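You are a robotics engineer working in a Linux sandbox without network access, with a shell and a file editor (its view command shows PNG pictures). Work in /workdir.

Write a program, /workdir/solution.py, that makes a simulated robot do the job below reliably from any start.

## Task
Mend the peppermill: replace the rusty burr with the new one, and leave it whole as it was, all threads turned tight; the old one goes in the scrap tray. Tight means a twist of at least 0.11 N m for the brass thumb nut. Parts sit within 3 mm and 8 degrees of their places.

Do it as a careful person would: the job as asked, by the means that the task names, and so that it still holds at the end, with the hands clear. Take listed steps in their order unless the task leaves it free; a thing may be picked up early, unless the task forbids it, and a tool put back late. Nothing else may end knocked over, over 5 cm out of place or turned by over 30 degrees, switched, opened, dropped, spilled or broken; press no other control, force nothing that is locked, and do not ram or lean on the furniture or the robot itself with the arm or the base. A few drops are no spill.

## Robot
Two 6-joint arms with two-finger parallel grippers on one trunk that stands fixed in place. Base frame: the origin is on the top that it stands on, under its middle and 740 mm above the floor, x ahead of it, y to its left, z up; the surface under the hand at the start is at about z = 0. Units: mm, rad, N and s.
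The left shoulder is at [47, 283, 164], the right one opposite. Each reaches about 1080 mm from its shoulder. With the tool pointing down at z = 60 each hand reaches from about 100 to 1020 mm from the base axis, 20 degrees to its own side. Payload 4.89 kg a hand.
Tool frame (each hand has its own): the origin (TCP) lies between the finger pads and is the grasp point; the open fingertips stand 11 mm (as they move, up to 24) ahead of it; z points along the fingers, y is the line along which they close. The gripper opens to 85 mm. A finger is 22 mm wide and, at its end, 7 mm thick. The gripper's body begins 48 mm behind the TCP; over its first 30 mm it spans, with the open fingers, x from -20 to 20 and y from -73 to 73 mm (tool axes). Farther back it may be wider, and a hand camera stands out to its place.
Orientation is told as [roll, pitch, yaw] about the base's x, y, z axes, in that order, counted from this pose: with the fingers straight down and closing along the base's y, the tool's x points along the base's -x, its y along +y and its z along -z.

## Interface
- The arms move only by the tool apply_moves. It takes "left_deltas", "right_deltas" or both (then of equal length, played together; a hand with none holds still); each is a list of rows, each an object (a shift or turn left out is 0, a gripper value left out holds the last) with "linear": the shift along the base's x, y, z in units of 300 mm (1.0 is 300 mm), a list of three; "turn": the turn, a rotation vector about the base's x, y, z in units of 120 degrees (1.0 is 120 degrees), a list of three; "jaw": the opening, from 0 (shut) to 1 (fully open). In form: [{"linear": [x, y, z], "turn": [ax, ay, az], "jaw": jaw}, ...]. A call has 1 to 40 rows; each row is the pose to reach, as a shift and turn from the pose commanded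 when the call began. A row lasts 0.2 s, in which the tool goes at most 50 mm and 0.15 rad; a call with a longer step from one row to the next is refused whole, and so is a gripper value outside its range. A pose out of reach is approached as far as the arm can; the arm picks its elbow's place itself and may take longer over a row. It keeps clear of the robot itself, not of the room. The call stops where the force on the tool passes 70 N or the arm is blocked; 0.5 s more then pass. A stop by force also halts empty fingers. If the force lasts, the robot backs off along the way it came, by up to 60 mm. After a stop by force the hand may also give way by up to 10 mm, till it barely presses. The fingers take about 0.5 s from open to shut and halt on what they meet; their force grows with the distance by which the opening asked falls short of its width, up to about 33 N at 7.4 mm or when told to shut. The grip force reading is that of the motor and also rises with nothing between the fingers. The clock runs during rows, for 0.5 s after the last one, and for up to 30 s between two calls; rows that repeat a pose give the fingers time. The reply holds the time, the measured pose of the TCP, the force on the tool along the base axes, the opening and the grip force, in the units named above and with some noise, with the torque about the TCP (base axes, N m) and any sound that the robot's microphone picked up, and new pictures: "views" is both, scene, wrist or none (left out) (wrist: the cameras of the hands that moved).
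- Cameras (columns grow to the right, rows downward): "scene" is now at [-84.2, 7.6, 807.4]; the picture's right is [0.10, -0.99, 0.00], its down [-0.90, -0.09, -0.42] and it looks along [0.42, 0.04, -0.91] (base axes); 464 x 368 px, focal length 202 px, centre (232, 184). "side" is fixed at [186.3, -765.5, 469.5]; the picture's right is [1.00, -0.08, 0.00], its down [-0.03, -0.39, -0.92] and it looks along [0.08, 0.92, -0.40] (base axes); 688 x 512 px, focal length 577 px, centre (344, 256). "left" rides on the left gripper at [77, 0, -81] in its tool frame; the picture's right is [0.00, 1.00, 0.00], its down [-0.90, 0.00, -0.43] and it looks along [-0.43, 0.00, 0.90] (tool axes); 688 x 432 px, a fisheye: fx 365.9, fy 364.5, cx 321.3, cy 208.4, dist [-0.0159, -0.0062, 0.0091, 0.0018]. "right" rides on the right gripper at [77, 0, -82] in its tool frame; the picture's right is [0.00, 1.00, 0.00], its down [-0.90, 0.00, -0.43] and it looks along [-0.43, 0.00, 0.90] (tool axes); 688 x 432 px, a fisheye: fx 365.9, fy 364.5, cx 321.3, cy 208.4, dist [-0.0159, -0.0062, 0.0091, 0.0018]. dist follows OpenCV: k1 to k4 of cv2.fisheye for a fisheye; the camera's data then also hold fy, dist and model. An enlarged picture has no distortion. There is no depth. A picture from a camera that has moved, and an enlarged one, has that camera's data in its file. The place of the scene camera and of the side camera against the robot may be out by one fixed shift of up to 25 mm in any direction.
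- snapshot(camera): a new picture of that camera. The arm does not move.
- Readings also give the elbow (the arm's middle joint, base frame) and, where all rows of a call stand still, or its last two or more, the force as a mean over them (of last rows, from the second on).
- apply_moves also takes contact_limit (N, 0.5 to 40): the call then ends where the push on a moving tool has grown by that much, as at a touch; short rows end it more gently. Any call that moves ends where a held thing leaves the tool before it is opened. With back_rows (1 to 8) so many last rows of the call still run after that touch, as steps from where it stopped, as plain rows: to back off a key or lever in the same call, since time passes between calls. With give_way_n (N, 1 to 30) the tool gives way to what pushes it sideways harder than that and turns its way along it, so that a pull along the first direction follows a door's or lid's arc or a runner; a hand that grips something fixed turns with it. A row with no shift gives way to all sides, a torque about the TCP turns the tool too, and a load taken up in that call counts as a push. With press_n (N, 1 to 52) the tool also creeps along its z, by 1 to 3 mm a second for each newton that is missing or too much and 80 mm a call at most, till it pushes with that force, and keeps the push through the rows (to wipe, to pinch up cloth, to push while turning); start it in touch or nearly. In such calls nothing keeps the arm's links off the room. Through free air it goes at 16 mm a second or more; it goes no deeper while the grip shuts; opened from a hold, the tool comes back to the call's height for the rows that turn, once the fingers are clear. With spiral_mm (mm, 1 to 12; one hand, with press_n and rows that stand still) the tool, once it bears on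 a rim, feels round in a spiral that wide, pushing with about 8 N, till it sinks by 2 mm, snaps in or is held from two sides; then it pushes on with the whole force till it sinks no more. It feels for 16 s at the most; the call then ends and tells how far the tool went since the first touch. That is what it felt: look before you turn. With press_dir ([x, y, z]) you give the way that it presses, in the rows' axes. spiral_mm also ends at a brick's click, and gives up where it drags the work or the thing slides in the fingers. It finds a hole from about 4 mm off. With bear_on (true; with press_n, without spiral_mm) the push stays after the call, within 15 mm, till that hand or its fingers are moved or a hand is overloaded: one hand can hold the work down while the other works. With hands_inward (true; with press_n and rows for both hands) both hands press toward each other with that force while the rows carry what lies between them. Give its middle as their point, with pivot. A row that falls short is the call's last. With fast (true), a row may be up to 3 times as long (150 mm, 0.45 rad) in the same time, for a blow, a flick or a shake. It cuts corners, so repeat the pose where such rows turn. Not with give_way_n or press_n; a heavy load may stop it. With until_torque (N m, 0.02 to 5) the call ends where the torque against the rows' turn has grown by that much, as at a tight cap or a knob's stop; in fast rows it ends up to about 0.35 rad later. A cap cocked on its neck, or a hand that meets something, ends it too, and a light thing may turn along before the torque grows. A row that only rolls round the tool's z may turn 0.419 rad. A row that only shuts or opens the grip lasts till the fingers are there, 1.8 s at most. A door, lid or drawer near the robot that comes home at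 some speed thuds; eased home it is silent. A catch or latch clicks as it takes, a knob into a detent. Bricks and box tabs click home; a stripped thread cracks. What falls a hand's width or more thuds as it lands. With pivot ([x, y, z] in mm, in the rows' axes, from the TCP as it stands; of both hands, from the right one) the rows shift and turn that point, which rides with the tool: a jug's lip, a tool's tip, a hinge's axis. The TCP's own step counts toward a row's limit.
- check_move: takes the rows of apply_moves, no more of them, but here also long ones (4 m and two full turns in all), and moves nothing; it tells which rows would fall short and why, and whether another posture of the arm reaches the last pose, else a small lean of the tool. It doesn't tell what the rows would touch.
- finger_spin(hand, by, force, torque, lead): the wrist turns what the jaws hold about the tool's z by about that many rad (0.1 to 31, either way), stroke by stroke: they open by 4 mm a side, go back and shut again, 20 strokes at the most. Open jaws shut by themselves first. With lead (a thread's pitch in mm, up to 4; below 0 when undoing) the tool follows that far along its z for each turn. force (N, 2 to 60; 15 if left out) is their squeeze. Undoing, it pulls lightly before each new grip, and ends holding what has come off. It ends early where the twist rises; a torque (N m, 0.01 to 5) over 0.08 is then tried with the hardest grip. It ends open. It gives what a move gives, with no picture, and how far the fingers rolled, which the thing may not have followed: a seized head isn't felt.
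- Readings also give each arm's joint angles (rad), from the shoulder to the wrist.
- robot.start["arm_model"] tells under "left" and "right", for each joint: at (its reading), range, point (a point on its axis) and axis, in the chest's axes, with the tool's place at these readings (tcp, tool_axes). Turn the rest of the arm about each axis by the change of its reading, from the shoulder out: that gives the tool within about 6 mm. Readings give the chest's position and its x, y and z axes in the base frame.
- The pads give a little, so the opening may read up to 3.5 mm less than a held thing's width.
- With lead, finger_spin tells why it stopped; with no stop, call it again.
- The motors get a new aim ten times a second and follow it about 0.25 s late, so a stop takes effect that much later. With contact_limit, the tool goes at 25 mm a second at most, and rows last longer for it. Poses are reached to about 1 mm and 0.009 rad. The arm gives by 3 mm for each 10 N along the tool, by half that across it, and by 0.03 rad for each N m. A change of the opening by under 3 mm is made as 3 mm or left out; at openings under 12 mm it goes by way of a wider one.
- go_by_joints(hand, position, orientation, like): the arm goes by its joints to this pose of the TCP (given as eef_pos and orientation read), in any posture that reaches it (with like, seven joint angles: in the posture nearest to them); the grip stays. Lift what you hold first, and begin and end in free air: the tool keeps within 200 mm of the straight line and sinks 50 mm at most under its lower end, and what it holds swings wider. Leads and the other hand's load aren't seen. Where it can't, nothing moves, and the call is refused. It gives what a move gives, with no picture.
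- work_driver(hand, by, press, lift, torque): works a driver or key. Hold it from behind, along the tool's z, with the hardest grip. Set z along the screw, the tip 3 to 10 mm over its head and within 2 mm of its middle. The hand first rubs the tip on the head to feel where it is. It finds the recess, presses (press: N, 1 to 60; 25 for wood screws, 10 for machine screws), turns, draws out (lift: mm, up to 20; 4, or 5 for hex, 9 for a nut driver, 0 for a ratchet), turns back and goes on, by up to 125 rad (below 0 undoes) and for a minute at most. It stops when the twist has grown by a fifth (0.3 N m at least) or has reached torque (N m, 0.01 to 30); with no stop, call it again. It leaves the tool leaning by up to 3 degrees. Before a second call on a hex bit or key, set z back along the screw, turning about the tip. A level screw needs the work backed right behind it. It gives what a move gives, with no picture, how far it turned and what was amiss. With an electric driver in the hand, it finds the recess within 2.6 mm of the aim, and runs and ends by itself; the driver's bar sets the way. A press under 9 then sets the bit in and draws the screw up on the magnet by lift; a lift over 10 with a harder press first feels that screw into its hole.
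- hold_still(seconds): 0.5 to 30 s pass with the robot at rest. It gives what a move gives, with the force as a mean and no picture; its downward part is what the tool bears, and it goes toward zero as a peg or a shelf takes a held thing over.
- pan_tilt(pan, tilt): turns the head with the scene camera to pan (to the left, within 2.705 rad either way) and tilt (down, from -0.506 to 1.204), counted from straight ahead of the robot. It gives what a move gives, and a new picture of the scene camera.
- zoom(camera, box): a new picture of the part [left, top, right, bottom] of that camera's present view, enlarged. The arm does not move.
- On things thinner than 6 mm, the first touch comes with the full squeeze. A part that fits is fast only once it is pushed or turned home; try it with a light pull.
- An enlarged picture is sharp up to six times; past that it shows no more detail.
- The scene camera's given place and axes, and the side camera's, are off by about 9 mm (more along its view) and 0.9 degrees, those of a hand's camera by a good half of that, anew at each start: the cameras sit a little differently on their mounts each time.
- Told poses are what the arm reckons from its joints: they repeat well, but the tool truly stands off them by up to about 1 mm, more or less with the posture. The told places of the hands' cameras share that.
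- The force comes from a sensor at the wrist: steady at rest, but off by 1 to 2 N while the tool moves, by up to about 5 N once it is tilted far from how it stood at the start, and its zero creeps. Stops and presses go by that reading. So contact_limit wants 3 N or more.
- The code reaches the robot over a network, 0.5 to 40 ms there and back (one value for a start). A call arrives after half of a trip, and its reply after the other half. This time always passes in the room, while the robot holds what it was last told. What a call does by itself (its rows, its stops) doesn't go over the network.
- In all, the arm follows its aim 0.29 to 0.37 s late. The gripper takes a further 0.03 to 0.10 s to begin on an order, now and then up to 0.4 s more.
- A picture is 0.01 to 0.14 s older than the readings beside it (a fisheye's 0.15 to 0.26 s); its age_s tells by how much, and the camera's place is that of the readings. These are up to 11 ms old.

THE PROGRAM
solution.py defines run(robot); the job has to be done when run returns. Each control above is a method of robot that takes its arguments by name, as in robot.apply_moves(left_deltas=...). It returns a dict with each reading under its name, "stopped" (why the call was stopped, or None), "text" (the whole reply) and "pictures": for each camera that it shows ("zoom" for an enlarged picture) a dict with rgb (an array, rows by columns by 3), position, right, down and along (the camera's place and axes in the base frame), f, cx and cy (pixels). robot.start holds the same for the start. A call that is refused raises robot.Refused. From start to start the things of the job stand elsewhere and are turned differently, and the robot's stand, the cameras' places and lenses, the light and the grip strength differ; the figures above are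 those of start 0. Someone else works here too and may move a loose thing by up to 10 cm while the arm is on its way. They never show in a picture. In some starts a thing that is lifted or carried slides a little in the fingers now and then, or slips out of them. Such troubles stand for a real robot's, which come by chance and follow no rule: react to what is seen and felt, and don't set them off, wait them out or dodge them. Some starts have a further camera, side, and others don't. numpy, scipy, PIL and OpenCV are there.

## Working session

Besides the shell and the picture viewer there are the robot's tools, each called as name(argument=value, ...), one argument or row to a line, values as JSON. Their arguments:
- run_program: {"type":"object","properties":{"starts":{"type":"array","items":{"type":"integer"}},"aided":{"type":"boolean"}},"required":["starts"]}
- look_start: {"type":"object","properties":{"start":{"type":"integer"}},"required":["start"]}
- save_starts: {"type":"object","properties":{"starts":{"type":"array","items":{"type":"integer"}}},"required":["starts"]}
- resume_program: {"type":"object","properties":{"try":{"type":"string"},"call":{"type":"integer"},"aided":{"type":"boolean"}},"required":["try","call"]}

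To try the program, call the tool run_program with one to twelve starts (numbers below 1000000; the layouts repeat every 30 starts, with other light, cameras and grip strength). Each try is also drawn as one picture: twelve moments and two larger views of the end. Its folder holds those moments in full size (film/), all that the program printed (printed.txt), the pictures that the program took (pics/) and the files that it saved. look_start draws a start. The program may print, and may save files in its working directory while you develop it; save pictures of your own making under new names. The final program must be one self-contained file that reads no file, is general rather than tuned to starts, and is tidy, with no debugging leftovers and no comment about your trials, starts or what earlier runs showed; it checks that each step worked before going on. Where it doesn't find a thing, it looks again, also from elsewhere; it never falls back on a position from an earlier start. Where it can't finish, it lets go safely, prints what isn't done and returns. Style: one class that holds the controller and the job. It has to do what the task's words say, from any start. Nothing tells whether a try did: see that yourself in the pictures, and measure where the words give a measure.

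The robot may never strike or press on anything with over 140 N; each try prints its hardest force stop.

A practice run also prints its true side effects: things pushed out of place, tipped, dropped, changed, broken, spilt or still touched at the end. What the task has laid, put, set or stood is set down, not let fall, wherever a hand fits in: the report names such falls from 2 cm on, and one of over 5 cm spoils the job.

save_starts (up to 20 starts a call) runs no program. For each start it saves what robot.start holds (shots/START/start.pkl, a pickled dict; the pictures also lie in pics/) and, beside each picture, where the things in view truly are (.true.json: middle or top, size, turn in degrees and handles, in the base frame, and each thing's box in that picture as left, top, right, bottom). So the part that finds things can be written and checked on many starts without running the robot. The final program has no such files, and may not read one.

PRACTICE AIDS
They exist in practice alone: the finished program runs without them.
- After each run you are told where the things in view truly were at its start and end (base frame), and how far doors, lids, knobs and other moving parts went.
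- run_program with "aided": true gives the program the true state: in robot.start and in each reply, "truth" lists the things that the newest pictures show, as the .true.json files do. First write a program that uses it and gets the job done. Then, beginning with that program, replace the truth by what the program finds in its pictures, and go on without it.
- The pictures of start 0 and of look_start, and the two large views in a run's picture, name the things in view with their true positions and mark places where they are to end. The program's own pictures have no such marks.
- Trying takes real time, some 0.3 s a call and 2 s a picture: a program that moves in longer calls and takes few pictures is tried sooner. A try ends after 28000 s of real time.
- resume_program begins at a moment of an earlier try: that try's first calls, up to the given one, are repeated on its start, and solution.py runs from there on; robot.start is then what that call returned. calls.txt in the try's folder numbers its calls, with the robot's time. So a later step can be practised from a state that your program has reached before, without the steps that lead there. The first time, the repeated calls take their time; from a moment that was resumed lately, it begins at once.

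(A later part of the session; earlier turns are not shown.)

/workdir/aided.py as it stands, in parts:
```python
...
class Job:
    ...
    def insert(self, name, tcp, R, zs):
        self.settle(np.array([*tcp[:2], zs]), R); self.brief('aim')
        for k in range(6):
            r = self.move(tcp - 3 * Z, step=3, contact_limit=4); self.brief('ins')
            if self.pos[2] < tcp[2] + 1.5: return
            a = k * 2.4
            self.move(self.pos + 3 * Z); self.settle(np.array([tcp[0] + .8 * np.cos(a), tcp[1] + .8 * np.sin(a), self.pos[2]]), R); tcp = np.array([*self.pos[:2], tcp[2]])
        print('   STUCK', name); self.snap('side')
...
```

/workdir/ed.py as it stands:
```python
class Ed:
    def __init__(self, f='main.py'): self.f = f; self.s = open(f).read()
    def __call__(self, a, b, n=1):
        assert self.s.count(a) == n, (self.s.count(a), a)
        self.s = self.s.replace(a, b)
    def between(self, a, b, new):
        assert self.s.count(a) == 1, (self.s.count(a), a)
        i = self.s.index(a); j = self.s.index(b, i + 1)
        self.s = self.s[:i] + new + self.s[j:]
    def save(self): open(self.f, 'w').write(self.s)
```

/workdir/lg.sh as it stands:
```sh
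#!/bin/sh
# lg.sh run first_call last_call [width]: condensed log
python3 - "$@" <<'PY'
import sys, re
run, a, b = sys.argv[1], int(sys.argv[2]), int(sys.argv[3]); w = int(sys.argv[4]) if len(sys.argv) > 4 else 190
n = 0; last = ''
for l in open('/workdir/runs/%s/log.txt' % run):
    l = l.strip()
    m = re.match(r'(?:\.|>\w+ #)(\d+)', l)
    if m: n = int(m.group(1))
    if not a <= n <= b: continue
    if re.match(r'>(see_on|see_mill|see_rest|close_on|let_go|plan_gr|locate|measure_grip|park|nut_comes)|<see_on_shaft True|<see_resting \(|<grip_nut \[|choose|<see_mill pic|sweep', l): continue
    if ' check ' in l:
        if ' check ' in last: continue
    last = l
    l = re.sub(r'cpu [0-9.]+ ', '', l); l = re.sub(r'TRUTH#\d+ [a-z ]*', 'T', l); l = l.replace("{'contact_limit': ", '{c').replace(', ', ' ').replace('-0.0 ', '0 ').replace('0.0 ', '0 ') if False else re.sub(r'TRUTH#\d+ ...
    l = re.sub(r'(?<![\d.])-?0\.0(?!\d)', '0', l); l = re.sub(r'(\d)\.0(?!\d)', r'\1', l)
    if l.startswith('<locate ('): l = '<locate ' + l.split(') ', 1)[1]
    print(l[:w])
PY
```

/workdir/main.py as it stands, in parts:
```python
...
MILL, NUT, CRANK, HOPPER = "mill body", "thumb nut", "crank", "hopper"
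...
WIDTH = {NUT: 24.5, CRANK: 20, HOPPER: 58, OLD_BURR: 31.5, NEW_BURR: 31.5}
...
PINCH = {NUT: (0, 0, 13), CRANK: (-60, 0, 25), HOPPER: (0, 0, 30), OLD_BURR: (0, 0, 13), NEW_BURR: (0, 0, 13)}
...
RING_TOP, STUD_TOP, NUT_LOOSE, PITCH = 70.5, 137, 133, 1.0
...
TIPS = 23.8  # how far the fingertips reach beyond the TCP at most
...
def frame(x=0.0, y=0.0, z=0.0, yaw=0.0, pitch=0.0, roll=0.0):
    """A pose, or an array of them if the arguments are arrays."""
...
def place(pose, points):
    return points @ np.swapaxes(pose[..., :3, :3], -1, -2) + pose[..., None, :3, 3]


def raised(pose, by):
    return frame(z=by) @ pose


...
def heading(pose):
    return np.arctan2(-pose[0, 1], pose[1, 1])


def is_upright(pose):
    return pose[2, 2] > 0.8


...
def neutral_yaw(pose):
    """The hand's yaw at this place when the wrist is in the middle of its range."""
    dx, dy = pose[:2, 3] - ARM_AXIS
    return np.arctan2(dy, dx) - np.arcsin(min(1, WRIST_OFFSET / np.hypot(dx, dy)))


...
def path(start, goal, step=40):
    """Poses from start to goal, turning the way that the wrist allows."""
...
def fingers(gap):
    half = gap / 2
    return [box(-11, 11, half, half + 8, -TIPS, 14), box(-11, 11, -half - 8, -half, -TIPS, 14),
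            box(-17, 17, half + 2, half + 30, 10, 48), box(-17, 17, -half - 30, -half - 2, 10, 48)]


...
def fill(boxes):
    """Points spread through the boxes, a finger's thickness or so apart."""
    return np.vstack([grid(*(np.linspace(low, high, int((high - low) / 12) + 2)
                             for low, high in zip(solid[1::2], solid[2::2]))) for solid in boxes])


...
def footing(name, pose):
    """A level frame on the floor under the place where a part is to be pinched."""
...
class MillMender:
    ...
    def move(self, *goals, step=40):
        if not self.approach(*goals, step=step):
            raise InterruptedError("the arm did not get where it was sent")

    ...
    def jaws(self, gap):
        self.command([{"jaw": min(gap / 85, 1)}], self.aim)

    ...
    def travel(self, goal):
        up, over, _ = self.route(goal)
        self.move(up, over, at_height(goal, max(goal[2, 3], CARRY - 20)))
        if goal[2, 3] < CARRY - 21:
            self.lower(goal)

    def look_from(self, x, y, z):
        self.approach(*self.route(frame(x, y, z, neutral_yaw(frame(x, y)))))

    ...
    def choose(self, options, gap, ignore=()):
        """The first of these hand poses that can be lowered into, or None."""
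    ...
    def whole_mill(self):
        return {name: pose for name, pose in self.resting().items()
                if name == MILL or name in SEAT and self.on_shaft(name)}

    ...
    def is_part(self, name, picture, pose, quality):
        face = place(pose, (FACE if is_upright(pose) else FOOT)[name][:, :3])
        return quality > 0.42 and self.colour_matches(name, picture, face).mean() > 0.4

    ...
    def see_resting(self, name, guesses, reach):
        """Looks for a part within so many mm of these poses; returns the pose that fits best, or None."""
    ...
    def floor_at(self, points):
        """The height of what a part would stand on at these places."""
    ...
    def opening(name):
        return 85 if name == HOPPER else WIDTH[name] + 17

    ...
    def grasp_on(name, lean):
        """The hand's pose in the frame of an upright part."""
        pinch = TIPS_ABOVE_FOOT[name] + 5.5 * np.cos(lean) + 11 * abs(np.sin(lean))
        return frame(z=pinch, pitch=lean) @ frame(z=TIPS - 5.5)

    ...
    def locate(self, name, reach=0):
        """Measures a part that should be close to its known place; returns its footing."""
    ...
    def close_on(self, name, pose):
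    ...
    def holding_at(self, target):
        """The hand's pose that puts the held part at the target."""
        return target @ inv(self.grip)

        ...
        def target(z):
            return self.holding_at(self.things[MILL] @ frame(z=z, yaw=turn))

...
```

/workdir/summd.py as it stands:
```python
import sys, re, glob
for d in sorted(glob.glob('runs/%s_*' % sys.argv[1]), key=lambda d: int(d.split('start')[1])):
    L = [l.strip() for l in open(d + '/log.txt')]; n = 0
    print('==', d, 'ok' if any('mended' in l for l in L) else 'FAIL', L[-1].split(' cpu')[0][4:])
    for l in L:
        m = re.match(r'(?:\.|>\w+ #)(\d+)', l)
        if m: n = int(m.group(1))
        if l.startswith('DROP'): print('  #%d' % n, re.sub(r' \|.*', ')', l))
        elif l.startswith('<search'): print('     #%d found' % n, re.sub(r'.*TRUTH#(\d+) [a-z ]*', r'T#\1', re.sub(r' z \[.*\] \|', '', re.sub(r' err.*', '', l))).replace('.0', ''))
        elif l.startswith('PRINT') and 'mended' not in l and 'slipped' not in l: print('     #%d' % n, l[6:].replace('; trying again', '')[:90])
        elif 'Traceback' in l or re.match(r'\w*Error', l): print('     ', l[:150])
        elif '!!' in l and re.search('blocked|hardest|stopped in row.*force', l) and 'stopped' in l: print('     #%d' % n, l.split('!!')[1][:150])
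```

```bash
cd /workdir && for s in 29 28; do echo == $s; grep -n "check\|choose" runs/029_start$s/log.txt | tail -6 | cut -c1-230; grep "<calibrate\|<find_tray\|<find_leaflet" runs/029_start$s/log.txt | sed 's/.*TRUTH/T/' | cut -c1-160; done; ./lg.sh 029_start26 184 215 170 | head -50
```

```text
== 29
544:    choose (294.2 -25.4 95.3 | 98.5 11.2 0.0)
575:      .278 check 4 right hand would fall short: row 4 (row 4: the arm would meet the robot's body; short by 9.0 mm and 0.0 rad; no clear posture reaches the last pose from here; it does with the tool turned by [-0.262, -0.052,
576:      .279 check 6 right hand would fall short: row 6 (row 6: the arm would meet the robot's body; short by 37.0 mm and 0.0 rad; no clear posture reaches the last pose from here; it does with the tool turned by [-0.052, -0.262
577:      .280 check 5 right hand would fall short: row 5 (row 5: the arm would meet the robot's body; short by 24.0 mm and 0.0 rad; no clear posture reaches the last pose from here; it does with the tool turned by [-0.14, 0.227, 
578:      choose (193.7 -265.0 220.0 | 10.9 0.0 0.0)
606:      choose None
T#8 leaflet [514.0, -96.0] yaw -87.0 tilt 0 z [0.0, 265.0] | est (406.2 -108.1 0.0 | 2.3 0.0 0.0) err [-107.8, -12.1]
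T#5 spares tray [234.0, -287.0] yaw -101.0 tilt 0 z [0.0, 12.0] | est (226.3 -288.3 0.0 | 78.7 0.0 0.0) err [-7.7, -1.3]
T#11 scrap tray [226.0, 321.0] yaw -101.0 tilt 0 z [0.0, 22.0] | est (219.7 317.3 0.0 | 78.7 0.0 0.0) err [-6.3, -3.7]
T#30 mill body [295.0, -28.0] yaw -82.0 tilt 0 z [0.0, 137.0] | est (295.1 -28.7 0.0 | 97.8 0.0 0.0) err [0.1, -0.7]
T#30 spares tray [234.0, -287.0] yaw -101.0 tilt 0 z [0.0, 12.0] | est (232.6 -288.9 0.0 | 78.7 0.0 0.0) err [-1.4, -1.9]
T#226 scrap tray [226.0, 321.0] yaw -101.0 tilt 0 z [0.0, 22.0] | est (227.0 320.0 0.0 | 78.7 0.0 0.0) err [1.0, -1.0]
== 28
569:      .195 check 5 right hand would fall short: row 3, 4, 5 (row 3: the arm would meet the robot's body; short by 4.0 mm and 0.052 rad; no clear posture reaches the last pose from here; it does with the tool turned by [-0.07, 
570:      .196 check 3 right hand would fall short: row 2, 3 (row 2: the arm would meet the robot's body; short by 44.0 mm and 0.017 rad; no clear posture reaches the last pose from here; it does with the tool turned by [-0.262, 0
571:      .197 check 7 right hand would fall short: row 5, 6, 7 (row 5: the arm would meet the robot's body; short by 22.0 mm and 0.541 rad; no clear posture reaches the last pose from here; it does with the tool turned by [-0.262
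572:      choose None
640:      choose (256.1 -177.9 120.0 | 26.9 0.0 0.0)
669:      choose None
T#8 leaflet [504.0, -8.0] yaw -84.0 tilt 0 z [0.0, 265.0] | est (410.2 -25.8 0.0 | 6.3 0.0 0.0) err [-93.8, -17.8]
T#5 spares tray [253.0, -389.0] yaw -114.0 tilt 0 z [0.0, 12.0] | est (252.7 -395.3 0.0 | 65.9 0.0 0.0) err [-0.3, -6.3]
T#11 scrap tray [195.0, 239.0] yaw -84.0 tilt 0 z [0.0, 22.0] | est (195.9 230.8 0.0 | 95.7 0.0 0.0) err [0.9, -8.2]
T#30 mill body [317.0, -179.0] yaw -93.0 tilt 0 z [0.0, 137.0] | est (316.3 -179.2 0.0 | 87.0 0.0 0.0) err [-0.7, -0.2]
T#30 spares tray [253.0, -389.0] yaw -114.0 tilt 0 z [0.0, 12.0] | est (251.1 -389.3 0.0 | 65.6 0.0 0.0) err [-1.9, -0.3]
.184 t258  [140.4 157.2 219.7] [-0.002 0.07 1.937] F [0.6 -0.4 -0.6] Mz -0.02 gap 85.2 !! heard: thud
DROP crank tilt (140.4 157.2 219.7 | 111 4 -0.1)
<set_down RAISED InterruptedError('the crank slipped out of the fingers')
<park RAISED InterruptedError('the crank slipped out of the fingers')
PRINT the crank slipped out of the fingers; trying again
>search #184 crank
.185 t259  [140.4 157.1 219.7] [-0.002 0.07 1.937] F [0.6 -0.3 -0.6] Mz -0.01 gap 85.2
>scan #185 crank [170 155.8]
match pic#190 crank [(66.4 211.4 0 | -163.3 0 0) 0.865]
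match pic#190 crank [(66.4 211.4 0 | -163.3 0 0) 0.880]
match pic#190 crank [(69.7 202 9.8 | -164.4 0 89.9) 0.365]
match pic#190 crank [(68.2 210.9 15.1 | -167.6 15.5 180) 0.410]
match pic#190 crank [(70 202.3 9.8 | -162.4 0 89.9) 0.358]
match pic#190 crank [(124.8 228.9 0 | 16.8 0 0) 0.326]
match pic#190 crank [(67.1 210.7 15.2 | -167.9 15.5 180) 0.372]
match pic#190 crank [(124.9 228.9 0 | 16.7 0 0) 0.326]
match pic#190 crank [(123.6 229 15.4 | 23.4 15.3 -180) 0.398]
match pic#190 crank [(121.4 236.9 9.8 | 16.4 0 89.8) 0.336]
match pic#190 crank [(127.4 230.3 15 | 23.5 15.6 -180) 0.424]
match pic#190 crank [(125.1 221.8 9.8 | 16.9 0 -89.9) 0.302]
match pic#190 crank [(126.4 222.3 9.8 | 17.1 0 -89.9) 0.277]
match pic#190 crank [(119.9 247.1 9.8 | 16.7 0 89.9) 0.271]
match pic#190 crank [(61.6 223.3 9.8 | -151.4 0 -90) 0.235]
match pic#190 crank [(128.5 225.3 9.8 | 32.2 0 -89.8) 0.198]
match pic#190 crank [(127.9 226.8 9.8 | 35.9 0 -90) 0.188]
match pic#190 crank [(123.9 234.1 0 | 26.4 0 0) 0.248]
match pic#190 crank [(76.5 191.8 0 | -142.2 0 0) 0.364]
match pic#190 crank [(69.2 202.9 15.2 | -174.1 15.5 -180) 0.258]
is_part crank True q 0.88 col 1.00 rg -0.21 bg 0.28 g -0.98
.191 check 4 right hand would fall short: row 2 3 4 (row 2: the arm would meet the other arm; short by 74 mm and 0.087 rad; no clear posture reaches the last pose from he
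match pic#210 crank [(149.8 335.2 15.3 | 63.3 15.4 180) 0.204]
match pic#210 crank [(127.1 270.6 19.2 | -122.5 15.5 180) 0.496]
match pic#210 crank [(163.9 342.7 15.4 | 66.7 15.3 -180) 0.397]
match pic#210 crank [(125.9 267.9 19.2 | -122.1 15.4 180) 0.483]
match pic#210 crank [(127.1 270.6 19.2 | -122.5 15.5 180) 0.476]
match pic#210 crank [(165.8 344.3 19 | 67.1 15.7 -180) 0.377]
match pic#210 crank [(150 328.2 15.4 | 73.6 15.3 -180) 0.265]
match pic#210 crank [(131.9 267.5 15.4 | -103.2 15.3 180) 0.236]
match pic#210 crank [(129 265.9 19.3 | -117.9 15.4 180) 0.325]
match pic#210 crank [(128.1 276.2 19 | -125.9 15.6 -180) 0.246]
match pic#210 crank [(167.6 333.6 19.6 | 59.8 15.1 -180) 0.271]
match pic#210 crank [(151 338.6 0 | 58.7 0 0) 0.207]
match pic#210 crank [(159.5 338.7 9.8 | 62.4 0 -90) 0.223]
match pic#210 crank [(133.3 268 15.3 | -98 15.4 180) 0.286]
match pic#210 crank [(147.4 330.2 0 | 58.6 0 0) 0.237]
match pic#210 crank [(124.6 282.9 19.2 | -143.6 15.5 -180) 0.207]
match pic#210 crank [(146.3 329.1 13.9 | 63.8 0 90.1) 0.354]
match pic#210 crank [(146.7 331.9 0 | 62.1 0 0) 0.269]
match pic#210 crank [(150.3 326.7 19 | 81.6 15.7 180) 0.236]
match pic#210 crank [(143.6 321.4 14 | 62.2 0 90.3) 0.335]
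```

```bash
cd /workdir && cp main.py v/main_v3.py && cat > /tmp/e.py <<'EOF'
import sys; sys.path.insert(0, '/workdir')
from ed import Ed
rep = Ed()
rep.between('def righting(grip):', 'class MillMender:', '''def is_capsized(name, pose):
    """Whether it is the crank on its back, which has to be rolled on to its side first."""
    return name == CRANK and pose[2, 2] < -0.55


def righting(name, grip):
    """The lean of the hand that brings a part in this grip nearer to upright."""
    if is_capsized(name, grip):
        return frame(roll=0.9)
    if abs(grip[1, 2]) > 0.4:
        return frame()
    return frame(pitch=np.clip(-np.arctan2(grip[0, 2], grip[2, 2]), -0.5, 1.0))


''')
rep('''        self.held = None
        self.grip = None
''', '''        self.held = None
        self.grip = None
        self.held_width = None
''')
rep('self.gap < 0.6 * WIDTH[self.held])', 'self.gap < 0.6 * self.held_width)')
rep.between('    def plan_grasp(self, name):', '    def locate(self', '''    def proper_grasps(self, name, pose):
        """Poses of the hand, best first: as upright as can be, or so as to stand a fallen part up."""
        if name == CRANK or abs(pose[2, 2]) < 0.8:
            turns = [0, np.pi]
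        else:
            turns = [0, np.pi, 1.57, -1.57, 0.8, -0.8, 2.4, -2.4] if name == HOPPER else TWELFTHS
        leans = LEANS if is_upright(pose) else LEANS + (-0.5, 0.7)
        level = footing(name, pose)
        hands = [level @ frame(yaw=turn) @ self.grasp_on(name, lean) for lean in leans for turn in turns]
        if not is_upright(pose) and not is_capsized(name, pose):
            hands.sort(key=lambda hand: -(righting(name, inv(hand) @ pose) @ inv(hand) @ pose)[2, 2].round(2))
        return hands

    def makeshift_grasps(self, name, pose):
        """Poses of the hand that serve only to take a part out of a tight spot."""
        level = footing(name, pose)
        spots = place(pose, np.array([PINCH[name]] + [(0, 0, 6)] * (name == CRANK)))
        return [frame(x, y, level[2, 3] + lift, heading(level) + turn) @ self.grasp_on(name, lean)
                for lift in (0, 9) for lean in LEANS for turn in TWELFTHS for x, y, _ in spots]

    def plan_grasp(self, name):
        """The hand's pose in the frame of the part's footing."""
        pose, on_shaft = self.things[name], self.on_shaft(name)
        hand = self.choose(self.proper_grasps(name, pose), self.opening(name), self.whole_mill() if on_shaft else [name])
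        if hand is None and not on_shaft:
            hand = self.choose(self.makeshift_grasps(name, pose), self.opening(name))
        if hand is None:
            self.lost[name] = pose
            raise InterruptedError(f"the hand cannot get at the {name}")
        return inv(footing(name, pose)) @ hand

''')
rep.between('    def close_on(self', '    def holding_at(self', '''    def close_on(self, name):
        pose, on_shaft = self.things[name], self.on_shaft(name)
        self.jaws(0)
        if not (self.jaws_fit(name) if on_shaft else 8 < self.gap < self.opening(name) - 5):
            self.jaws(self.opening(name))
            self.lost[name] = pose
            raise InterruptedError(f"the fingers missed the {name}")
        self.held, self.held_width, self.grip = name, self.gap, inv(self.hand) @ pose
        off_centre = (inv(self.hand) @ raised(footing(name, pose), 8))[1, 3]
        self.grip[1, 3] -= off_centre * (abs(off_centre) < 9)

    def jaws_fit(self, name):
        return abs(self.gap - WIDTH[name]) < 2 + 0.07 * WIDTH[name]

    def holds_properly(self):
        return is_upright(self.grip) and norm(self.grip[:2, 3]) < 25 and self.jaws_fit(self.held)

    def let_go(self, floor):
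        """Opens the fingers, clear of the surface at this height, and leaves the part where it is."""
        lowest = place(self.hand, fill(fingers(self.opening(self.held))))[:, 2].min()
        if lowest < floor + 0.7:
            self.move(raised(self.aim, floor + 1 - lowest))
        name, self.held = self.held, None
        self.things[name] = self.hand @ self.grip
        self.jaws(self.opening(name))

''')
rep('self.close_on(name, self.things[name])', 'self.close_on(name)')
rep('''        self.let_go()
        pose = self.things[name]
        self.things[name] = frame(*pose[:2, 3], self.floor_at(pose[None, :3, 3])[0], heading(pose))
''', '''        floor = self.floor_at(target[None, :3, 3])[0]
        self.let_go(floor)
        self.things[name] = frame(*self.things[name][:2, 3], floor, heading(self.things[name]))
''')
rep('''        lowest = place(self.hand, fill(fingers(self.gap)))[:, 2].min()
        if lowest < RING_TOP + 0.7:
            self.move(raised(self.aim, RING_TOP + 1 - lowest))
        self.let_go()
''', '''        self.let_go(RING_TOP)
''')
rep('''            if is_upright(self.grip):
                turns = frame(yaw=heading(self.things[MILL]) + np.array([0, -0.8, 0.8]))
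            else:
                turns = frame(yaw=neutral_yaw(spot) + np.array([0, -1.2, 1.2])) @ righting(self.grip) @ self.grip
''', '''            if is_upright(self.grip):
                turns = frame(yaw=heading(self.things[MILL]) + np.array([0, -0.8, 0.8]))
            else:
                turns = frame(yaw=neutral_yaw(spot) + np.array([0, -1.2, 1.2])) @ righting(name, self.grip) @ self.grip
''')
rep('(deliver if is_upright(self.grip) else self.park)(name)', '(deliver if self.holds_properly() else self.park)(name)')
rep('self.held, self.grip = NUT, frame(z=-TIPS - 2.5)', 'self.held, self.held_width, self.grip = NUT, self.gap, frame(z=-TIPS - 2.5)')
rep('''STROKE = 5.7
''', '''STROKE = 5.7
LEANS = 0, 0.2, 0.35, 0.5, -0.2, -0.35
''')
rep('''    def see_resting(self, name, guesses, reach):
''', '''    def see_resting(self, name, guesses, reach, needed=0):
''')
rep('return pose if self.is_part(name, picture, pose, quality) else None', 'return pose if quality > needed and self.is_part(name, picture, pose, quality) else None')
rep('''            if close is not None:
                self.travel(close)
                pose = self.see_resting(name, guesses, 7)
                if pose is not None:
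                    self.things[name] = pose
                    del self.lost[name]
                    return True
''', '''            if close is not None:
                self.travel(close)
            pose = self.see_resting(name, guesses, 7, needed=0.55)
            if pose is not None:
                self.things[name] = pose
                del self.lost[name]
                return True
            self.look_from(*middle, 290)
''')
rep.save()
EOF
python3 /tmp/e.py && grep -n "righting\|let_go" main.py t6.py off.py | head -20
```

```text
main.py:321:def righting(name, grip):
main.py:898:            hands.sort(key=lambda hand: -(righting(name, inv(hand) @ pose) @ inv(hand) @ pose)[2, 2].round(2))
main.py:968:    def let_go(self, floor):
main.py:996:        self.let_go(floor)
main.py:1023:                turns = frame(yaw=neutral_yaw(spot) + np.array([0, -1.2, 1.2])) @ righting(name, self.grip) @ self.grip
main.py:1078:        self.let_go(RING_TOP)
```

```bash
cd /workdir && cat main.py debug.py x_drop.py > solution.py && python3 -c "import solution" && df -h /workdir | tail -1
```

```text
/dev/vda        252G  2.0G   80G   3% /
```

run_program(
  starts=[20,25,26,29,1,5],
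  aided=true,
)

```text
start 20: the program ran to its end; ended at 859 s after 519 calls; force stops 0; side effects: none; picture: runs/030_start20/film.png
truly, at the start (base frame, mm): peppermill body middle [234.0, 101.0, 69.0], turned -149.0 degrees; new burr middle [207.0, -283.0, 19.0], turned -114.0 degrees; brass hopper middle [234.0, 101.0, 89.0], turned -149.0 degrees; mill crank middle [208.0, 86.0, 130.0], turned -149.0 degrees; brass thumb nut middle [234.0, 101.0, 137.0], turned -149.0 degrees; rusty burr middle [234.0, 101.0, 79.0], turned -149.0 degrees; mill scrap top [182.0, 276.0, 4.0], turned -69.0 degrees; peppermill leaflet middle [445.0, 45.0, 133.0], turned -95.0 degrees
truly, at the end (base frame, mm): peppermill body middle [234.0, 101.0, 69.0], turned -149.0 degrees; new burr middle [207.0, -283.0, 19.0], turned -114.0 degrees; brass hopper middle [275.0, 278.0, 29.0], turned -82.0 degrees; mill crank middle [168.0, -122.0, 15.0], turned -149.0 degrees; brass thumb nut middle [250.0, -70.0, 10.0], turned 147.0 degrees; rusty burr middle [234.0, 101.0, 79.0], turned -149.0 degrees; mill scrap top [177.0, 275.0, 4.0], turned -70.0 degrees; scrap tray middle [177.0, 275.0, 11.0], turned -70.0 degrees; peppermill leaflet middle [445.0, 45.0, 133.0], turned -95.0 degrees
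the hopper slipped out of the fingers; trying again
the hopper is not where it was; trying again
the hopper is not where it was; trying again
the hopper is not where it was; trying again
the hopper is not where it was; trying again
the hopper is not where it was; trying again
the hopper is not where it was; trying again
the hopper is not where it was; trying again
the hopper is not where it was; trying again
the hopper is not where it was; trying again
the hopper is not where it was; trying again
the hopper is not where it was; trying again
the hopper is not where it was; trying again
the hopper is not where it was; trying again
the hopper is not where it was; trying again
the hopper is not where it was; trying again
Stopped: the hopper could not be brought to its place. Not done: take off the hopper, scrap the rusty burr, fit the new burr, fit the hopper, fit the crank, fit the thumb nut, tighten the thumb nut.

start 25: the program ran to its end; ended at 707 s after 462 calls; force stops 0; side effects: mill old burr was dropped, not set down; picture: runs/030_start25/film.png
truly, at the start (base frame, mm): peppermill body middle [324.0, -7.0, 69.0], turned -151.0 degrees; new burr middle [190.0, -291.0, 19.0], turned -79.0 degrees; brass hopper middle [324.0, -7.0, 89.0], turned -151.0 degrees; mill crank middle [297.0, -21.0, 130.0], turned -151.0 degrees; brass thumb nut middle [324.0, -7.0, 137.0], turned -151.0 degrees; rusty burr middle [324.0, -7.0, 79.0], turned -151.0 degrees; mill scrap top [334.0, 287.0, 4.0], turned -77.0 degrees; peppermill leaflet middle [533.0, 44.0, 133.0], turned -89.0 degrees; scrap tray middle [334.0, 287.0, 11.0], turned -77.0 degrees
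truly, at the end (base frame, mm): peppermill body middle [324.0, -7.0, 69.0], turned -152.0 degrees; new burr middle [324.0, -6.0, 79.0], turned -151.0 degrees; brass hopper middle [324.0, -6.0, 89.0], turned -151.0 degrees; mill crank middle [298.0, -21.0, 130.0], turned -152.0 degrees; brass thumb nut middle [324.0, -7.0, 136.0], turned -55.0 degrees; rusty burr middle [344.0, 282.0, 20.0], turned -134.0 degrees; mill scrap top [334.0, 287.0, 4.0], turned -77.0 degrees; peppermill leaflet middle [533.0, 44.0, 133.0], turned -89.0 degrees; scrap tray middle [334.0, 287.0, 11.0], turned -77.0 degrees
the thumb nut slipped out of the fingers; trying again
the thumb nut is not where it was; trying again
the rusty burr slipped out of the fingers; trying again
The mill is mended.

start 26: the program ran to its end; ended at 457 s after 262 calls; force stops 0; side effects: none; picture: runs/030_start26/film.png
truly, at the start (base frame, mm): peppermill body middle [221.0, -10.0, 69.0], turned -69.0 degrees; new burr middle [272.0, -221.0, 19.0], turned -102.0 degrees; brass hopper middle [221.0, -10.0, 89.0], turned -69.0 degrees; mill crank middle [232.0, -39.0, 130.0], turned -69.0 degrees; brass thumb nut middle [221.0, -10.0, 137.0], turned -69.0 degrees; rusty burr middle [221.0, -10.0, 79.0], turned -69.0 degrees; mill scrap top [195.0, 268.0, 4.0], turned -114.0 degrees; peppermill leaflet middle [487.0, -15.0, 133.0], turned -88.0 degrees; blue spares tray middle [272.0, -221.0, 6.0], turned -102.0 degrees
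truly, at the end (base frame, mm): peppermill body middle [221.0, -10.0, 69.0], turned -69.0 degrees; new burr middle [272.0, -221.0, 19.0], turned -102.0 degrees; brass hopper middle [221.0, -11.0, 89.0], turned -69.0 degrees; mill crank middle [364.0, -38.0, 16.0], turned 49.0 degrees; brass thumb nut middle [199.0, 158.0, 10.0], turned 43.0 degrees; rusty burr middle [221.0, -10.0, 79.0], turned -69.0 degrees; mill scrap top [195.0, 268.0, 4.0], turned -114.0 degrees; blue spares tray middle [272.0, -221.0, 6.0], turned -102.0 degrees
the thumb nut slipped out of the fingers; trying again
the thumb nut slipped out of the fingers; trying again
the crank slipped out of the fingers; trying again
Stopped: the crank was not found. Not done: take off the crank, take off the hopper, scrap the rusty burr, fit the new burr, fit the hopper, fit the crank, fit the thumb nut, tighten the thumb nut.

start 29: the program ran to its end; ended at 812 s after 533 calls; force stops 0; side effects: mill old burr was dropped, not set down; mill hopper was dropped, not set down; mill nut was dropped, not set down; mill crank was dropped, not set down; picture: runs/030_start29/film.png
truly, at the start (base frame, mm): peppermill body middle [295.0, -28.0, 69.0], turned -82.0 degrees; new burr middle [234.0, -287.0, 19.0], turned -101.0 degrees; brass hopper middle [295.0, -28.0, 89.0], turned -82.0 degrees; mill crank middle [299.0, -58.0, 130.0], turned -82.0 degrees; brass thumb nut middle [295.0, -28.0, 137.0], turned -82.0 degrees; rusty burr middle [295.0, -28.0, 79.0], turned -82.0 degrees; mill scrap top [226.0, 321.0, 4.0], turned -101.0 degrees; peppermill leaflet middle [514.0, -96.0, 133.0], turned -87.0 degrees; scrap tray middle [226.0, 321.0, 11.0], turned -101.0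 degrees
truly, at the end (base frame, mm): peppermill body middle [295.0, -28.0, 69.0], turned -82.0 degrees; new burr middle [295.0, -29.0, 79.0], turned -82.0 degrees; brass hopper middle [295.0, -29.0, 89.0], turned -84.0 degrees; mill crank middle [299.0, -58.0, 130.0], turned -83.0 degrees; brass thumb nut middle [295.0, -28.0, 136.0], turned 0.0 degrees; rusty burr middle [228.0, 322.0, 18.0], turned -54.0 degrees; mill scrap top [226.0, 322.0, 4.0], turned -101.0 degrees; peppermill leaflet middle [514.0, -96.0, 133.0], turned -87.0 degrees; blue spares tray middle [234.0, -287.0, 6.0], turned -101.0 degrees
the thumb nut slipped out of the fingers; trying again
the crank slipped out of the fingers; trying again
the hopper slipped out of the fingers; trying again
the rusty burr slipped out of the fingers; trying again
The mill is mended.

start 1: the program ran to its end; ended at 995 s after 651 calls; force stops 0; side effects: mill old burr was dropped, not set down; mill nut was dropped, not set down; mill burr was dropped, not set down; mill crank was dropped, not set down; picture: runs/030_start1/film.png
truly, at the start (base frame, mm): peppermill body middle [424.0, 99.0, 69.0], turned -37.0 degrees; new burr middle [320.0, -334.0, 19.0], turned -105.0 degrees; brass hopper middle [424.0, 99.0, 89.0], turned -37.0 degrees; mill crank middle [448.0, 81.0, 130.0], turned -37.0 degrees; brass thumb nut middle [424.0, 99.0, 137.0], turned -37.0 degrees; rusty burr middle [424.0, 99.0, 79.0], turned -37.0 degrees; mill scrap top [483.0, 291.0, 4.0], turned -70.0 degrees; scrap tray middle [483.0, 291.0, 11.0], turned -70.0 degrees; peppermill leaflet middle [619.0, -12.0, 133.0], turned -89.0 degrees
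truly, at the end (base frame, mm): peppermill body middle [424.0, 100.0, 69.0], turned -37.0 degrees; new burr middle [425.0, 100.0, 79.0], turned 98.0 degrees; brass hopper middle [425.0, 100.0, 89.0], turned -37.0 degrees; mill crank middle [448.0, 81.0, 130.0], turned -39.0 degrees; brass thumb nut middle [425.0, 100.0, 136.0], turned 22.0 degrees; rusty burr middle [509.0, 264.0, 18.0], turned -124.0 degrees; mill scrap top [483.0, 291.0, 4.0], turned -70.0 degrees; peppermill leaflet middle [620.0, -13.0, 133.0], turned -89.0 degrees; scrap tray middle [483.0, 291.0, 11.0], turned -70.0 degrees
the thumb nut slipped out of the fingers; trying again
the crank slipped out of the fingers; trying again
the crank is not where it was; trying again
the rusty burr slipped out of the fingers; trying again
the new burr slipped out of the fingers; trying again
the new burr is not where it was; trying again
the new burr is not where it was; trying again
the crank is not where it was; trying again
The mill is mended.

start 5: the program ran to its end; ended at 1426 s after 960 calls; force stops 0; side effects: mill old burr was dropped, not set down; mill burr was dropped, not set down; mill crank was dropped, not set down; mill hopper was dropped, not set down; picture: runs/030_start5/film.png
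truly, at the start (base frame, mm): peppermill body middle [211.0, 100.0, 69.0], turned -94.0 degrees; new burr middle [229.0, -177.0, 19.0], turned -114.0 degrees; brass hopper middle [211.0, 100.0, 89.0], turned -94.0 degrees; mill crank middle [209.0, 69.0, 130.0], turned -94.0 degrees; brass thumb nut middle [211.0, 100.0, 137.0], turned -94.0 degrees; rusty burr middle [211.0, 100.0, 79.0], turned -94.0 degrees; mill scrap top [222.0, 345.0, 4.0], turned -113.0 degrees; peppermill leaflet middle [445.0, 55.0, 133.0], turned -86.0 degrees; blue spares tray middle [229.0, -177.0, 6.0], turned -114.0 degrees; scrap tray middle [222.0, 345.0, 11.0], turned -113.0 degrees
truly, at the end (base frame, mm): peppermill body middle [211.0, 100.0, 69.0], turned -94.0 degrees; new burr middle [211.0, 100.0, 79.0], turned 41.0 degrees; brass hopper middle [211.0, 100.0, 89.0], turned -94.0 degrees; mill crank middle [207.0, 70.0, 130.0], turned -97.0 degrees; brass thumb nut middle [211.0, 100.0, 136.0], turned -116.0 degrees; rusty burr middle [243.0, 327.0, 18.0], turned -112.0 degrees; mill scrap top [222.0, 345.0, 4.0], turned -113.0 degrees; peppermill leaflet middle [445.0, 55.0, 133.0], turned -86.0 degrees; scrap tray middle [222.0, 345.0, 11.0], turned -113.0 degrees; blue spares tray middle [228.0, -181.0, 6.0], turned -114.0 degrees
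the rusty burr slipped out of the fingers; trying again
the new burr slipped out of the fingers; trying again
the hand cannot get at the new burr; trying again
the hand cannot get at the new burr; trying again
the new burr is not where it was; trying again
the hopper slipped out of the fingers; trying again
the crank slipped out of the fingers; trying again
the crank is not where it was; trying again
the crank is not where it was; trying again
the crank is not where it was; trying again
the crank is not where it was; trying again
the crank slipped out of the fingers; trying again
The mill is mended.
```

```bash
cd /workdir && python3 summd.py 030 | cut -c1-150 | awk '/start20/{f=1;c=0} /start25/{f=0} {if(f){c++; if(c>7) next} print}'
```

```text
== runs/030_start1 ok calls 651 clock 994.9
  #92 DROP thumb nut tilt (289.9 179.8 219.8)
     #101 found T#103[290, 179] yaw 29 tilt 0 est (290.2 179.4 0 | 143.1 -0 0)
  #114 DROP crank plain (350.8 7.4 219.7)
     #136 found T#138[480, -51] yaw -8 tilt 90 est (452.9 -31.9 9.9 | 173.1 0 -90)
     #160 the crank is not where it was
     #175 found T#177[348, -47] yaw 37 tilt 90 est (315.9 -52.7 9.6 | -142.6 0 -89.4)
  #245 DROP rusty burr tilt (508.1 263.3 279.8)
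     #254 found T#256[509, 264] yaw -124 tilt 0 est (509.2 264.4 4 | 47.7 -0 -0)
  #271 DROP new burr plain (372.0 11.3 219.5)
     #343 found T#345[141, 35] yaw 122 tilt 90 est (153.4 42.8 15.6 | -148.3 89.9 0)
     #350 the new burr is not where it was
     #361 found T#363[141, 35] yaw 122 tilt 90 est (153.7 42.3 15.6 | -149.3 90 -1.1)
     #368 the new burr is not where it was
     #379 found T#381[141, 35] yaw 122 tilt 90 est (153.1 43.5 15.6 | 28 90 175.5)
     #499 the crank is not where it was
     #510 found T#512[257, -72] yaw -123 tilt 0 est (274.2 -45.7 -0 | 56.9 -0 0)
== runs/030_start5 ok calls 960 clock 1425.6
  #149 DROP rusty burr tilt (243.9 327.7 279.6)
     #158 found T#160[243, 327] yaw -112 tilt 0 est (244 326.9 4 | 67 -0 -0)
  #180 DROP new burr plain (214.6 144.8 219.5)
     #216 found T#218[210, -203] yaw -48 tilt 90 est (546.3 131.3 22.4 | -6.3 56.8 -180)
     #218 the hand cannot get at the new burr
     #266 found T#268[210, -203] yaw -48 tilt 90 est (545.8 130.1 22.3 | -16.4 57.2 180)
     #268 the hand cannot get at the new burr
     #414 found T#416[210, -203] yaw -48 tilt 90 est (200.9 -212 20.7 | -138 89.8 -179.9)
     #453 the new burr is not where it was
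     #465 found T#467[514, -295] yaw 141 tilt 0 est (514.5 -296 0.1 | -172.9 -0 -0)
  #530 DROP hopper plain (306.8 -100.0 219.7)
     #539 found T#541[340, -190] yaw -93 tilt 0 est (340.4 -191.2 -0 | 87.5 -0 -0)
  #592 DROP crank plain (180.7 71.0 220.7)
     #626 found T#628[189, -59] yaw -16 tilt 164 est (157.6 -50.5 15.3 | 164.7 15.4 180)
     #651 the crank is not where it was
     #662 found T#664[378, -227] yaw 10 tilt 164 est (344.7 -233.4 15.5 | -170 15.3 180)
     #688 the crank is not where it was
     #699 found T#701[367, -212] yaw 37 tilt 164 est (340.2 -232.3 14.7 | -143.5 15.8 -180)
     #728 the crank is not where it was
     #739 found T#741[374, -213] yaw 43 tilt 164 est (349.4 -236.8 14.9 | -137.3 15.7 -180)
     #763 the crank is not where it was
     #774 found T#776[357, -210] yaw 46 tilt 90 est (325.4 -222.6 9.7 | -133.7 0 -89.6)
     #823 found T#825[257, 32] yaw 171 tilt 0 est (288.5 26.7 0.1 | -9.6 0 -0)
== runs/030_start20 FAIL calls 519 clock 859.3
  #126 DROP hopper tilt (309.8 320.1 219.7)
     #135 found T#137[275, 278] yaw -82 tilt 83 est (252.1 271.9 25.4 | 17.8 83.4 -0)
     #148 the hopper is not where it was
     #160 found T#162[275, 278] yaw -82 tilt 83 est (252 272 25.6 | 17.6 83.4 -0)
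     #176 the hopper is not where it was
     #188 found T#190[275, 278] yaw -82 tilt 83 est (252.1 272 25.6 | 17.6 83.5 -0)
== runs/030_start25 ok calls 462 clock 706.5
     #97 found T#99[396, 121] yaw 4 tilt 180 est (396 121.7 19 | -90.1 0.1 180)
     #121 the thumb nut is not where it was
     #132 found T#134[257, 125] yaw 149 tilt 90 est (262.2 133.3 12.5 | 58 90 179.6)
  #228 DROP rusty burr tilt (357.6 269.4 280.0)
     #237 found T#239[344, 282] yaw -134 tilt 90 est (354.1 272.9 19.7 | -52.6 90 172.3)
== runs/030_start26 FAIL calls 262 clock 457.4
  #92 DROP thumb nut tilt (149.8 130.3 219.9)
     #101 found T#103[107, 126] yaw -109 tilt 180 est (107.7 125.4 19 | -69.4 0.2 -180)
     #133 found T#135[199, 158] yaw 43 tilt 0 est (199.7 157.3 0 | 66.9 0 0)
  #149 DROP crank tilt (300.1 197.4 172.0)
     #258 found <search RAISED RuntimeError('the crank was not found')
     #258 Stopped: the crank was not found. Not done: take off the crank, take off the hopper, scrap
== runs/030_start29 ok calls 533 clock 811.7
  #89 DROP thumb nut plain (298.2 97.6 219.9)
     #98 found T#100[353, 70] yaw 76 tilt 90 est (362.4 66.5 12.5 | 166 89.9 0)
  #140 DROP crank plain (234.9 91.1 220.2)
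     #188 found T#190[280, -176] yaw -146 tilt 90 est (296.6 -146.5 9.6 | 33.7 -0 89.5)
  #234 DROP hopper plain (150.0 -131.1 219.6)
     #243 found T#245[222, -79] yaw -82 tilt 0 est (222.2 -79.5 0.1 | 97.9 -0 -0)
  #261 DROP rusty burr tilt (244.2 297.4 279.9)
     #270 found T#272[228, 322] yaw -54 tilt 0 est (228.8 321 4 | 65.6 -0 -0)
```

```bash
cd /workdir && ./lg.sh 030_start20 137 149 190 | head -16; echo ----; ./lg.sh 030_start1 345 351 190; echo ----; ./lg.sh 030_start5 664 689 190 | grep -v '^is_part'
```

```text
>pick #137 hopper
<plan_grasp (3.6 0 43.5 | 180 -11.5 0) cpu 0
.139 t229  [277 272.1 120.2] [-0.007 0.002 1.086] F [0.6 0.4 0.6] Mz -0.03 gap 85.3
.142 t240 {c6} [283.7 282.5 97.3] [0.002 -0.195 -2.838] F [-1.1 0.7 1.7] Mz 0.03 gap 85.3
match pic#144 hopper [(250.3 270.4 25.3 | 17.6 83.3 0) 0.544]
is_part hopper True q 0.54 col 0.67 rg 0.15 bg -0.59 g -0.27
<locate T[275 278] yaw -82 tilt 83 z [-14 72] | est (250.3 270.4 25.3 | 17.6 83.3 0) err [-24.7 -7.6]
.146 t245 {c6} [281.8 281 43.3] [0.002 -0.195 -2.838] F [-0.5 -0.7 0.7] Mz 0 gap 85.3
match pic#150 hopper [(249.2 269.7 25.5 | 17.7 83.2 0) 0.414]
is_part hopper False q 0.41 col 0.29 rg 0.22 bg -1.22 g -0.37
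<locate RAISED InterruptedError('the hopper is not where it was')
<pick RAISED InterruptedError('the hopper is not where it was')
PRINT the hopper is not where it was; trying again
----
>pick #345 new burr
.346 check 8 right hand would fall short: row 8 (row 8: the arm would meet the robot's body; short by 24 mm and 0 rad; no clear posture reaches the last pose from here; it does with the tool
<plan_grasp (6.3 0 31.1 | 180 -20.1 0) cpu 0
.348 t560  [146.2 32.4 120.6] [-0.002 -0.005 1.107] F [-1.2 -0.8 0.6] Mz 0.01 gap 48.3
.350 t568 {c6} [137.8 32.3 69.2] [-0.008 -0.354 0.555] F [-1.9 -1.1 0.7] Mz -0.01 gap 48.3
match pic#352 new burr [(153.9 49.5 15.6 | -145.9 89.9 0) 0.199]
is_part new burr False q 0.20 col 1.00 rg -0.15 bg 0.20 g -2.25
<locate RAISED InterruptedError('the new burr is not where it was')
<pick RAISED InterruptedError('the new burr is not where it was')
PRINT the new burr is not where it was; trying again
----
>pick #664 crank
<plan_grasp (-8.8 0 29.4 | 0 -28.6 0) cpu 0
.666 t954  [375.9 -229.7 120.3] [-0.004 -0.002 0.194] F [-0.2 0.6 0.2] Mz 0.03 gap 37.8
.668 t962 {c6} [399.4 -223.6 70] [0 -0.497 0.176] F [1.4 1 2.3] Mz -0.03 gap 37.8
match pic#670 crank [(344.3 -233.6 15.4 | -170.2 15.3 -180) 0.832]
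<locate T[378 -227] yaw 10 tilt 164 z [-17 34] | est (344.3 -233.6 15.4 | -170.2 15.3 -180) err [-5.2 -1.6]
.672 t966 {c6} [398.6 -223.9 28.8] [0 -0.497 0.176] F [1.3 1.5 2.5] Mz -0.06 gap 37.8
match pic#676 crank [(344.1 -234 15.1 | -170.3 15.6 -180) 0.905]
<locate T[378 -227] yaw 10 tilt 164 z [-17 34] | est (344.1 -234 15.1 | -170.3 15.6 -180) err [-5.4 -2.2]
.677 t970  [398.9 -223.8 29.3] [0 -0.497 0.176] F [1.8 1.4 2.4] Mz -0.04 gap 21.8
>set_down #678 [(184.2 -59.3 34.3 | -116.5 -8.3 127.9) (161.6 -38 34.3 | 174.7 -8.3 127.9) (216.4 -45.1 34.3 | -47.8 -8.3 127.9) (356.9 -259.4 34.3 | -161 -8.3 127.9) ..]
.681 t982 {c6} [409.9 -239.9 75.6] [0.897 0 0.161] F [-0.3 -0.3 0] Mz -0.03 gap 21.8
match pic#683 crank [(356.8 -259.8 84 | -160.8 -7.4 128.2) 0.722]
<measure_grip True grip (-55.6 -0.5 13.9 | -179.6 -12.4 -179.8) T[380 -238] yaw 19 tilt 127 z [47 94] | est (356.8 -259.8 84 | -160.8 -7.4 128.2) err [4.9 -12]
.684 t985 {c6} [409.4 -239.8 32.9] [0.894 0.017 0.161] F [-0.5 -1 0.3] Mz -0.07 gap 21.8
.685 t987 {c3} [409.4 -239.5 28.3] [0.896 0.017 0.161] F [-0.5 -0.8 1.5] Mz -0.1 gap 21.8
.687 t989  [409.2 -239.4 36.3] [0.894 0.018 0.162] F [-0.1 -0.8 -0.2] Mz -0.03 gap 37.1
match pic#690 crank [(352.3 -257.9 0 | 12.7 0 0) 0.019]
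<locate RAISED InterruptedError('the crank is not where it was')
<set_down RAISED InterruptedError('the crank is not where it was')
<park RAISED InterruptedError('the crank is not where it was')
PRINT the crank is not where it was; trying again
```

```bash
cd /workdir && ./lg.sh 030_start1 490 500 190; echo; grep -n "is_part\|>scan" runs/030_start26/log.txt | awk -F: '$1>230' | cut -c1-110 | head -40; grep "<find_leaflet" runs/030_start26/log.txt | cut -c1-200
```

```text
.492 t760  [425.6 99.9 105.5] [0 0.005 2.497] F [-0.7 -0.7 0.3] Mz 0.01 gap 85.1
match pic#495 mill body [(425.3 100.1 -0.2 | 143 0 0) 0.893]
match pic#495 hopper [(425.4 100.2 64.3 | 143.3 -0.2 0.2) 0.894]
is_part hopper True q 0.89 col 1.00 rg 0.11 bg -1.06 g -0.39
<locate T[425 100] yaw -37 tilt 0 z [65 113] | est (425.4 100.2 64.3 | 143.3 -0.2 0.2) err [0.4 0.2]
>bring #495 crank fit is_fitted
>pick #495 crank
<plan_grasp (0 0 27 | 0 0 0) cpu 0
.497 t764  [425.3 99.9 200] [0 0.005 2.497] F [-0.9 -1.3 0.2] Mz -0.01 gap 37.1
.499 t773 {c6} [322.7 4.2 67.6] [0 0 1.098] F [-0.6 -1.6 -0.3] Mz 0.01 gap 37.1
match pic#501 crank [(312.1 1.3 -0.1 | 51.3 0 0) 0.086]
is_part crank False q 0.09 col 1.00 rg -0.02 bg 0.03 g 0.14
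<locate RAISED InterruptedError('the crank is not where it was')
<pick RAISED InterruptedError('the crank is not where it was')
PRINT the crank is not where it was; trying again

250:        is_part thumb nut True q 0.93 col 1.00 rg 0.12 bg -1.26 g -0.32
266:        is_part crank True q 0.96 col 1.00 rg -0.18 bg 0.25 g -0.90
282:    >scan #150 crank [308.79, 174.59]
304:        is_part crank False q 0.32 col 1.00 rg -0.20 bg 0.26 g 0.30
326:        is_part crank False q 0.30 col 1.00 rg -0.21 bg 0.26 g -0.13
348:        is_part crank False q 0.31 col 1.00 rg -0.20 bg 0.26 g 0.34
370:        is_part crank False q 0.33 col 0.33 rg -0.05 bg 0.02 g -0.82
372:    >scan #161 crank [390, 110]
394:        is_part crank False q 0.35 col 0.00 rg 0.97 bg -0.41 g -1.12
416:        is_part crank False q 0.45 col 0.00 rg -0.05 bg -0.04 g -0.19
438:        is_part crank False q 0.27 col 0.00 rg 1.05 bg -0.08 g -1.42
460:        is_part crank True q 0.44 col 1.00 rg -0.20 bg 0.24 g -1.21
485:    >scan #177 crank [190, 110]
507:        is_part crank False q 0.30 col 0.00 rg -0.02 bg -0.01 g -0.95
529:        is_part crank False q 0.35 col 0.00 rg 1.11 bg -0.35 g -1.05
551:        is_part crank False q 0.45 col 0.00 rg 1.39 bg -0.40 g -1.29
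573:        is_part crank False q 0.33 col 0.33 rg 0.06 bg -0.00 g -0.25
575:    >scan #188 crank [390, 330]
597:        is_part crank False q 0.34 col 0.00 rg 1.05 bg -0.04 g -1.15
619:        is_part crank False q 0.31 col 0.00 rg 0.08 bg -0.11 g -0.51
641:        is_part crank False q 0.26 col 0.00 rg 0.02 bg -0.08 g -0.14
663:        is_part crank False q 0.25 col 1.00 rg -0.13 bg 0.13 g 0.19
665:    >scan #199 crank [190, 330]
687:        is_part crank False q 0.30 col 1.00 rg -0.09 bg 0.14 g -1.19
709:        is_part crank False q 0.34 col 0.00 rg 0.90 bg -0.01 g -0.72
731:        is_part crank False q 0.40 col 0.00 rg 1.07 bg -0.14 g -1.25
753:        is_part crank False q 0.34 col 0.00 rg 0.98 bg 0.07 g -1.34
755:    >scan #210 crank [390, -110]
777:        is_part crank True q 0.55 col 1.00 rg -0.17 bg 0.21 g -1.12
823:        is_part crank False q 0.42 col 1.00 rg -0.18 bg 0.21 g -1.38
845:        is_part crank False q 0.42 col 0.00 rg -0.01 bg -0.01 g -0.64
867:        is_part crank False q 0.37 col 0.33 rg -0.50 bg 0.50 g -0.13
869:    >scan #227 crank [190, -110]
891:        is_part crank False q 0.27 col 1.00 rg -0.48 bg 0.47 g -0.40
913:        is_part crank False q 0.30 col 0.00 rg -0.51 bg 0.49 g -0.75
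935:        is_part crank False q 0.36 col 0.00 rg -0.02 bg -0.02 g -0.55
957:        is_part crank False q 0.33 col 1.00 rg -0.01 bg 0.01 g -0.35
959:    >scan #238 crank [390, -330]
981:        is_part crank False q 0.39 col 0.00 rg 0.01 bg -0.05 g -0.25
1003:        is_part crank False q 0.37 col 0.00 rg 0.01 bg -0.04 g -0.22
    <find_leaflet None cpu 1.3 TRUTH#8 leaflet [487.0, -15.0] yaw -88.0 tilt 0 z [0.0, 265.0] | est (394.0 -15.9 0.0 | 1.7 0.0 0.0) err [-93.0, -0.9]
```

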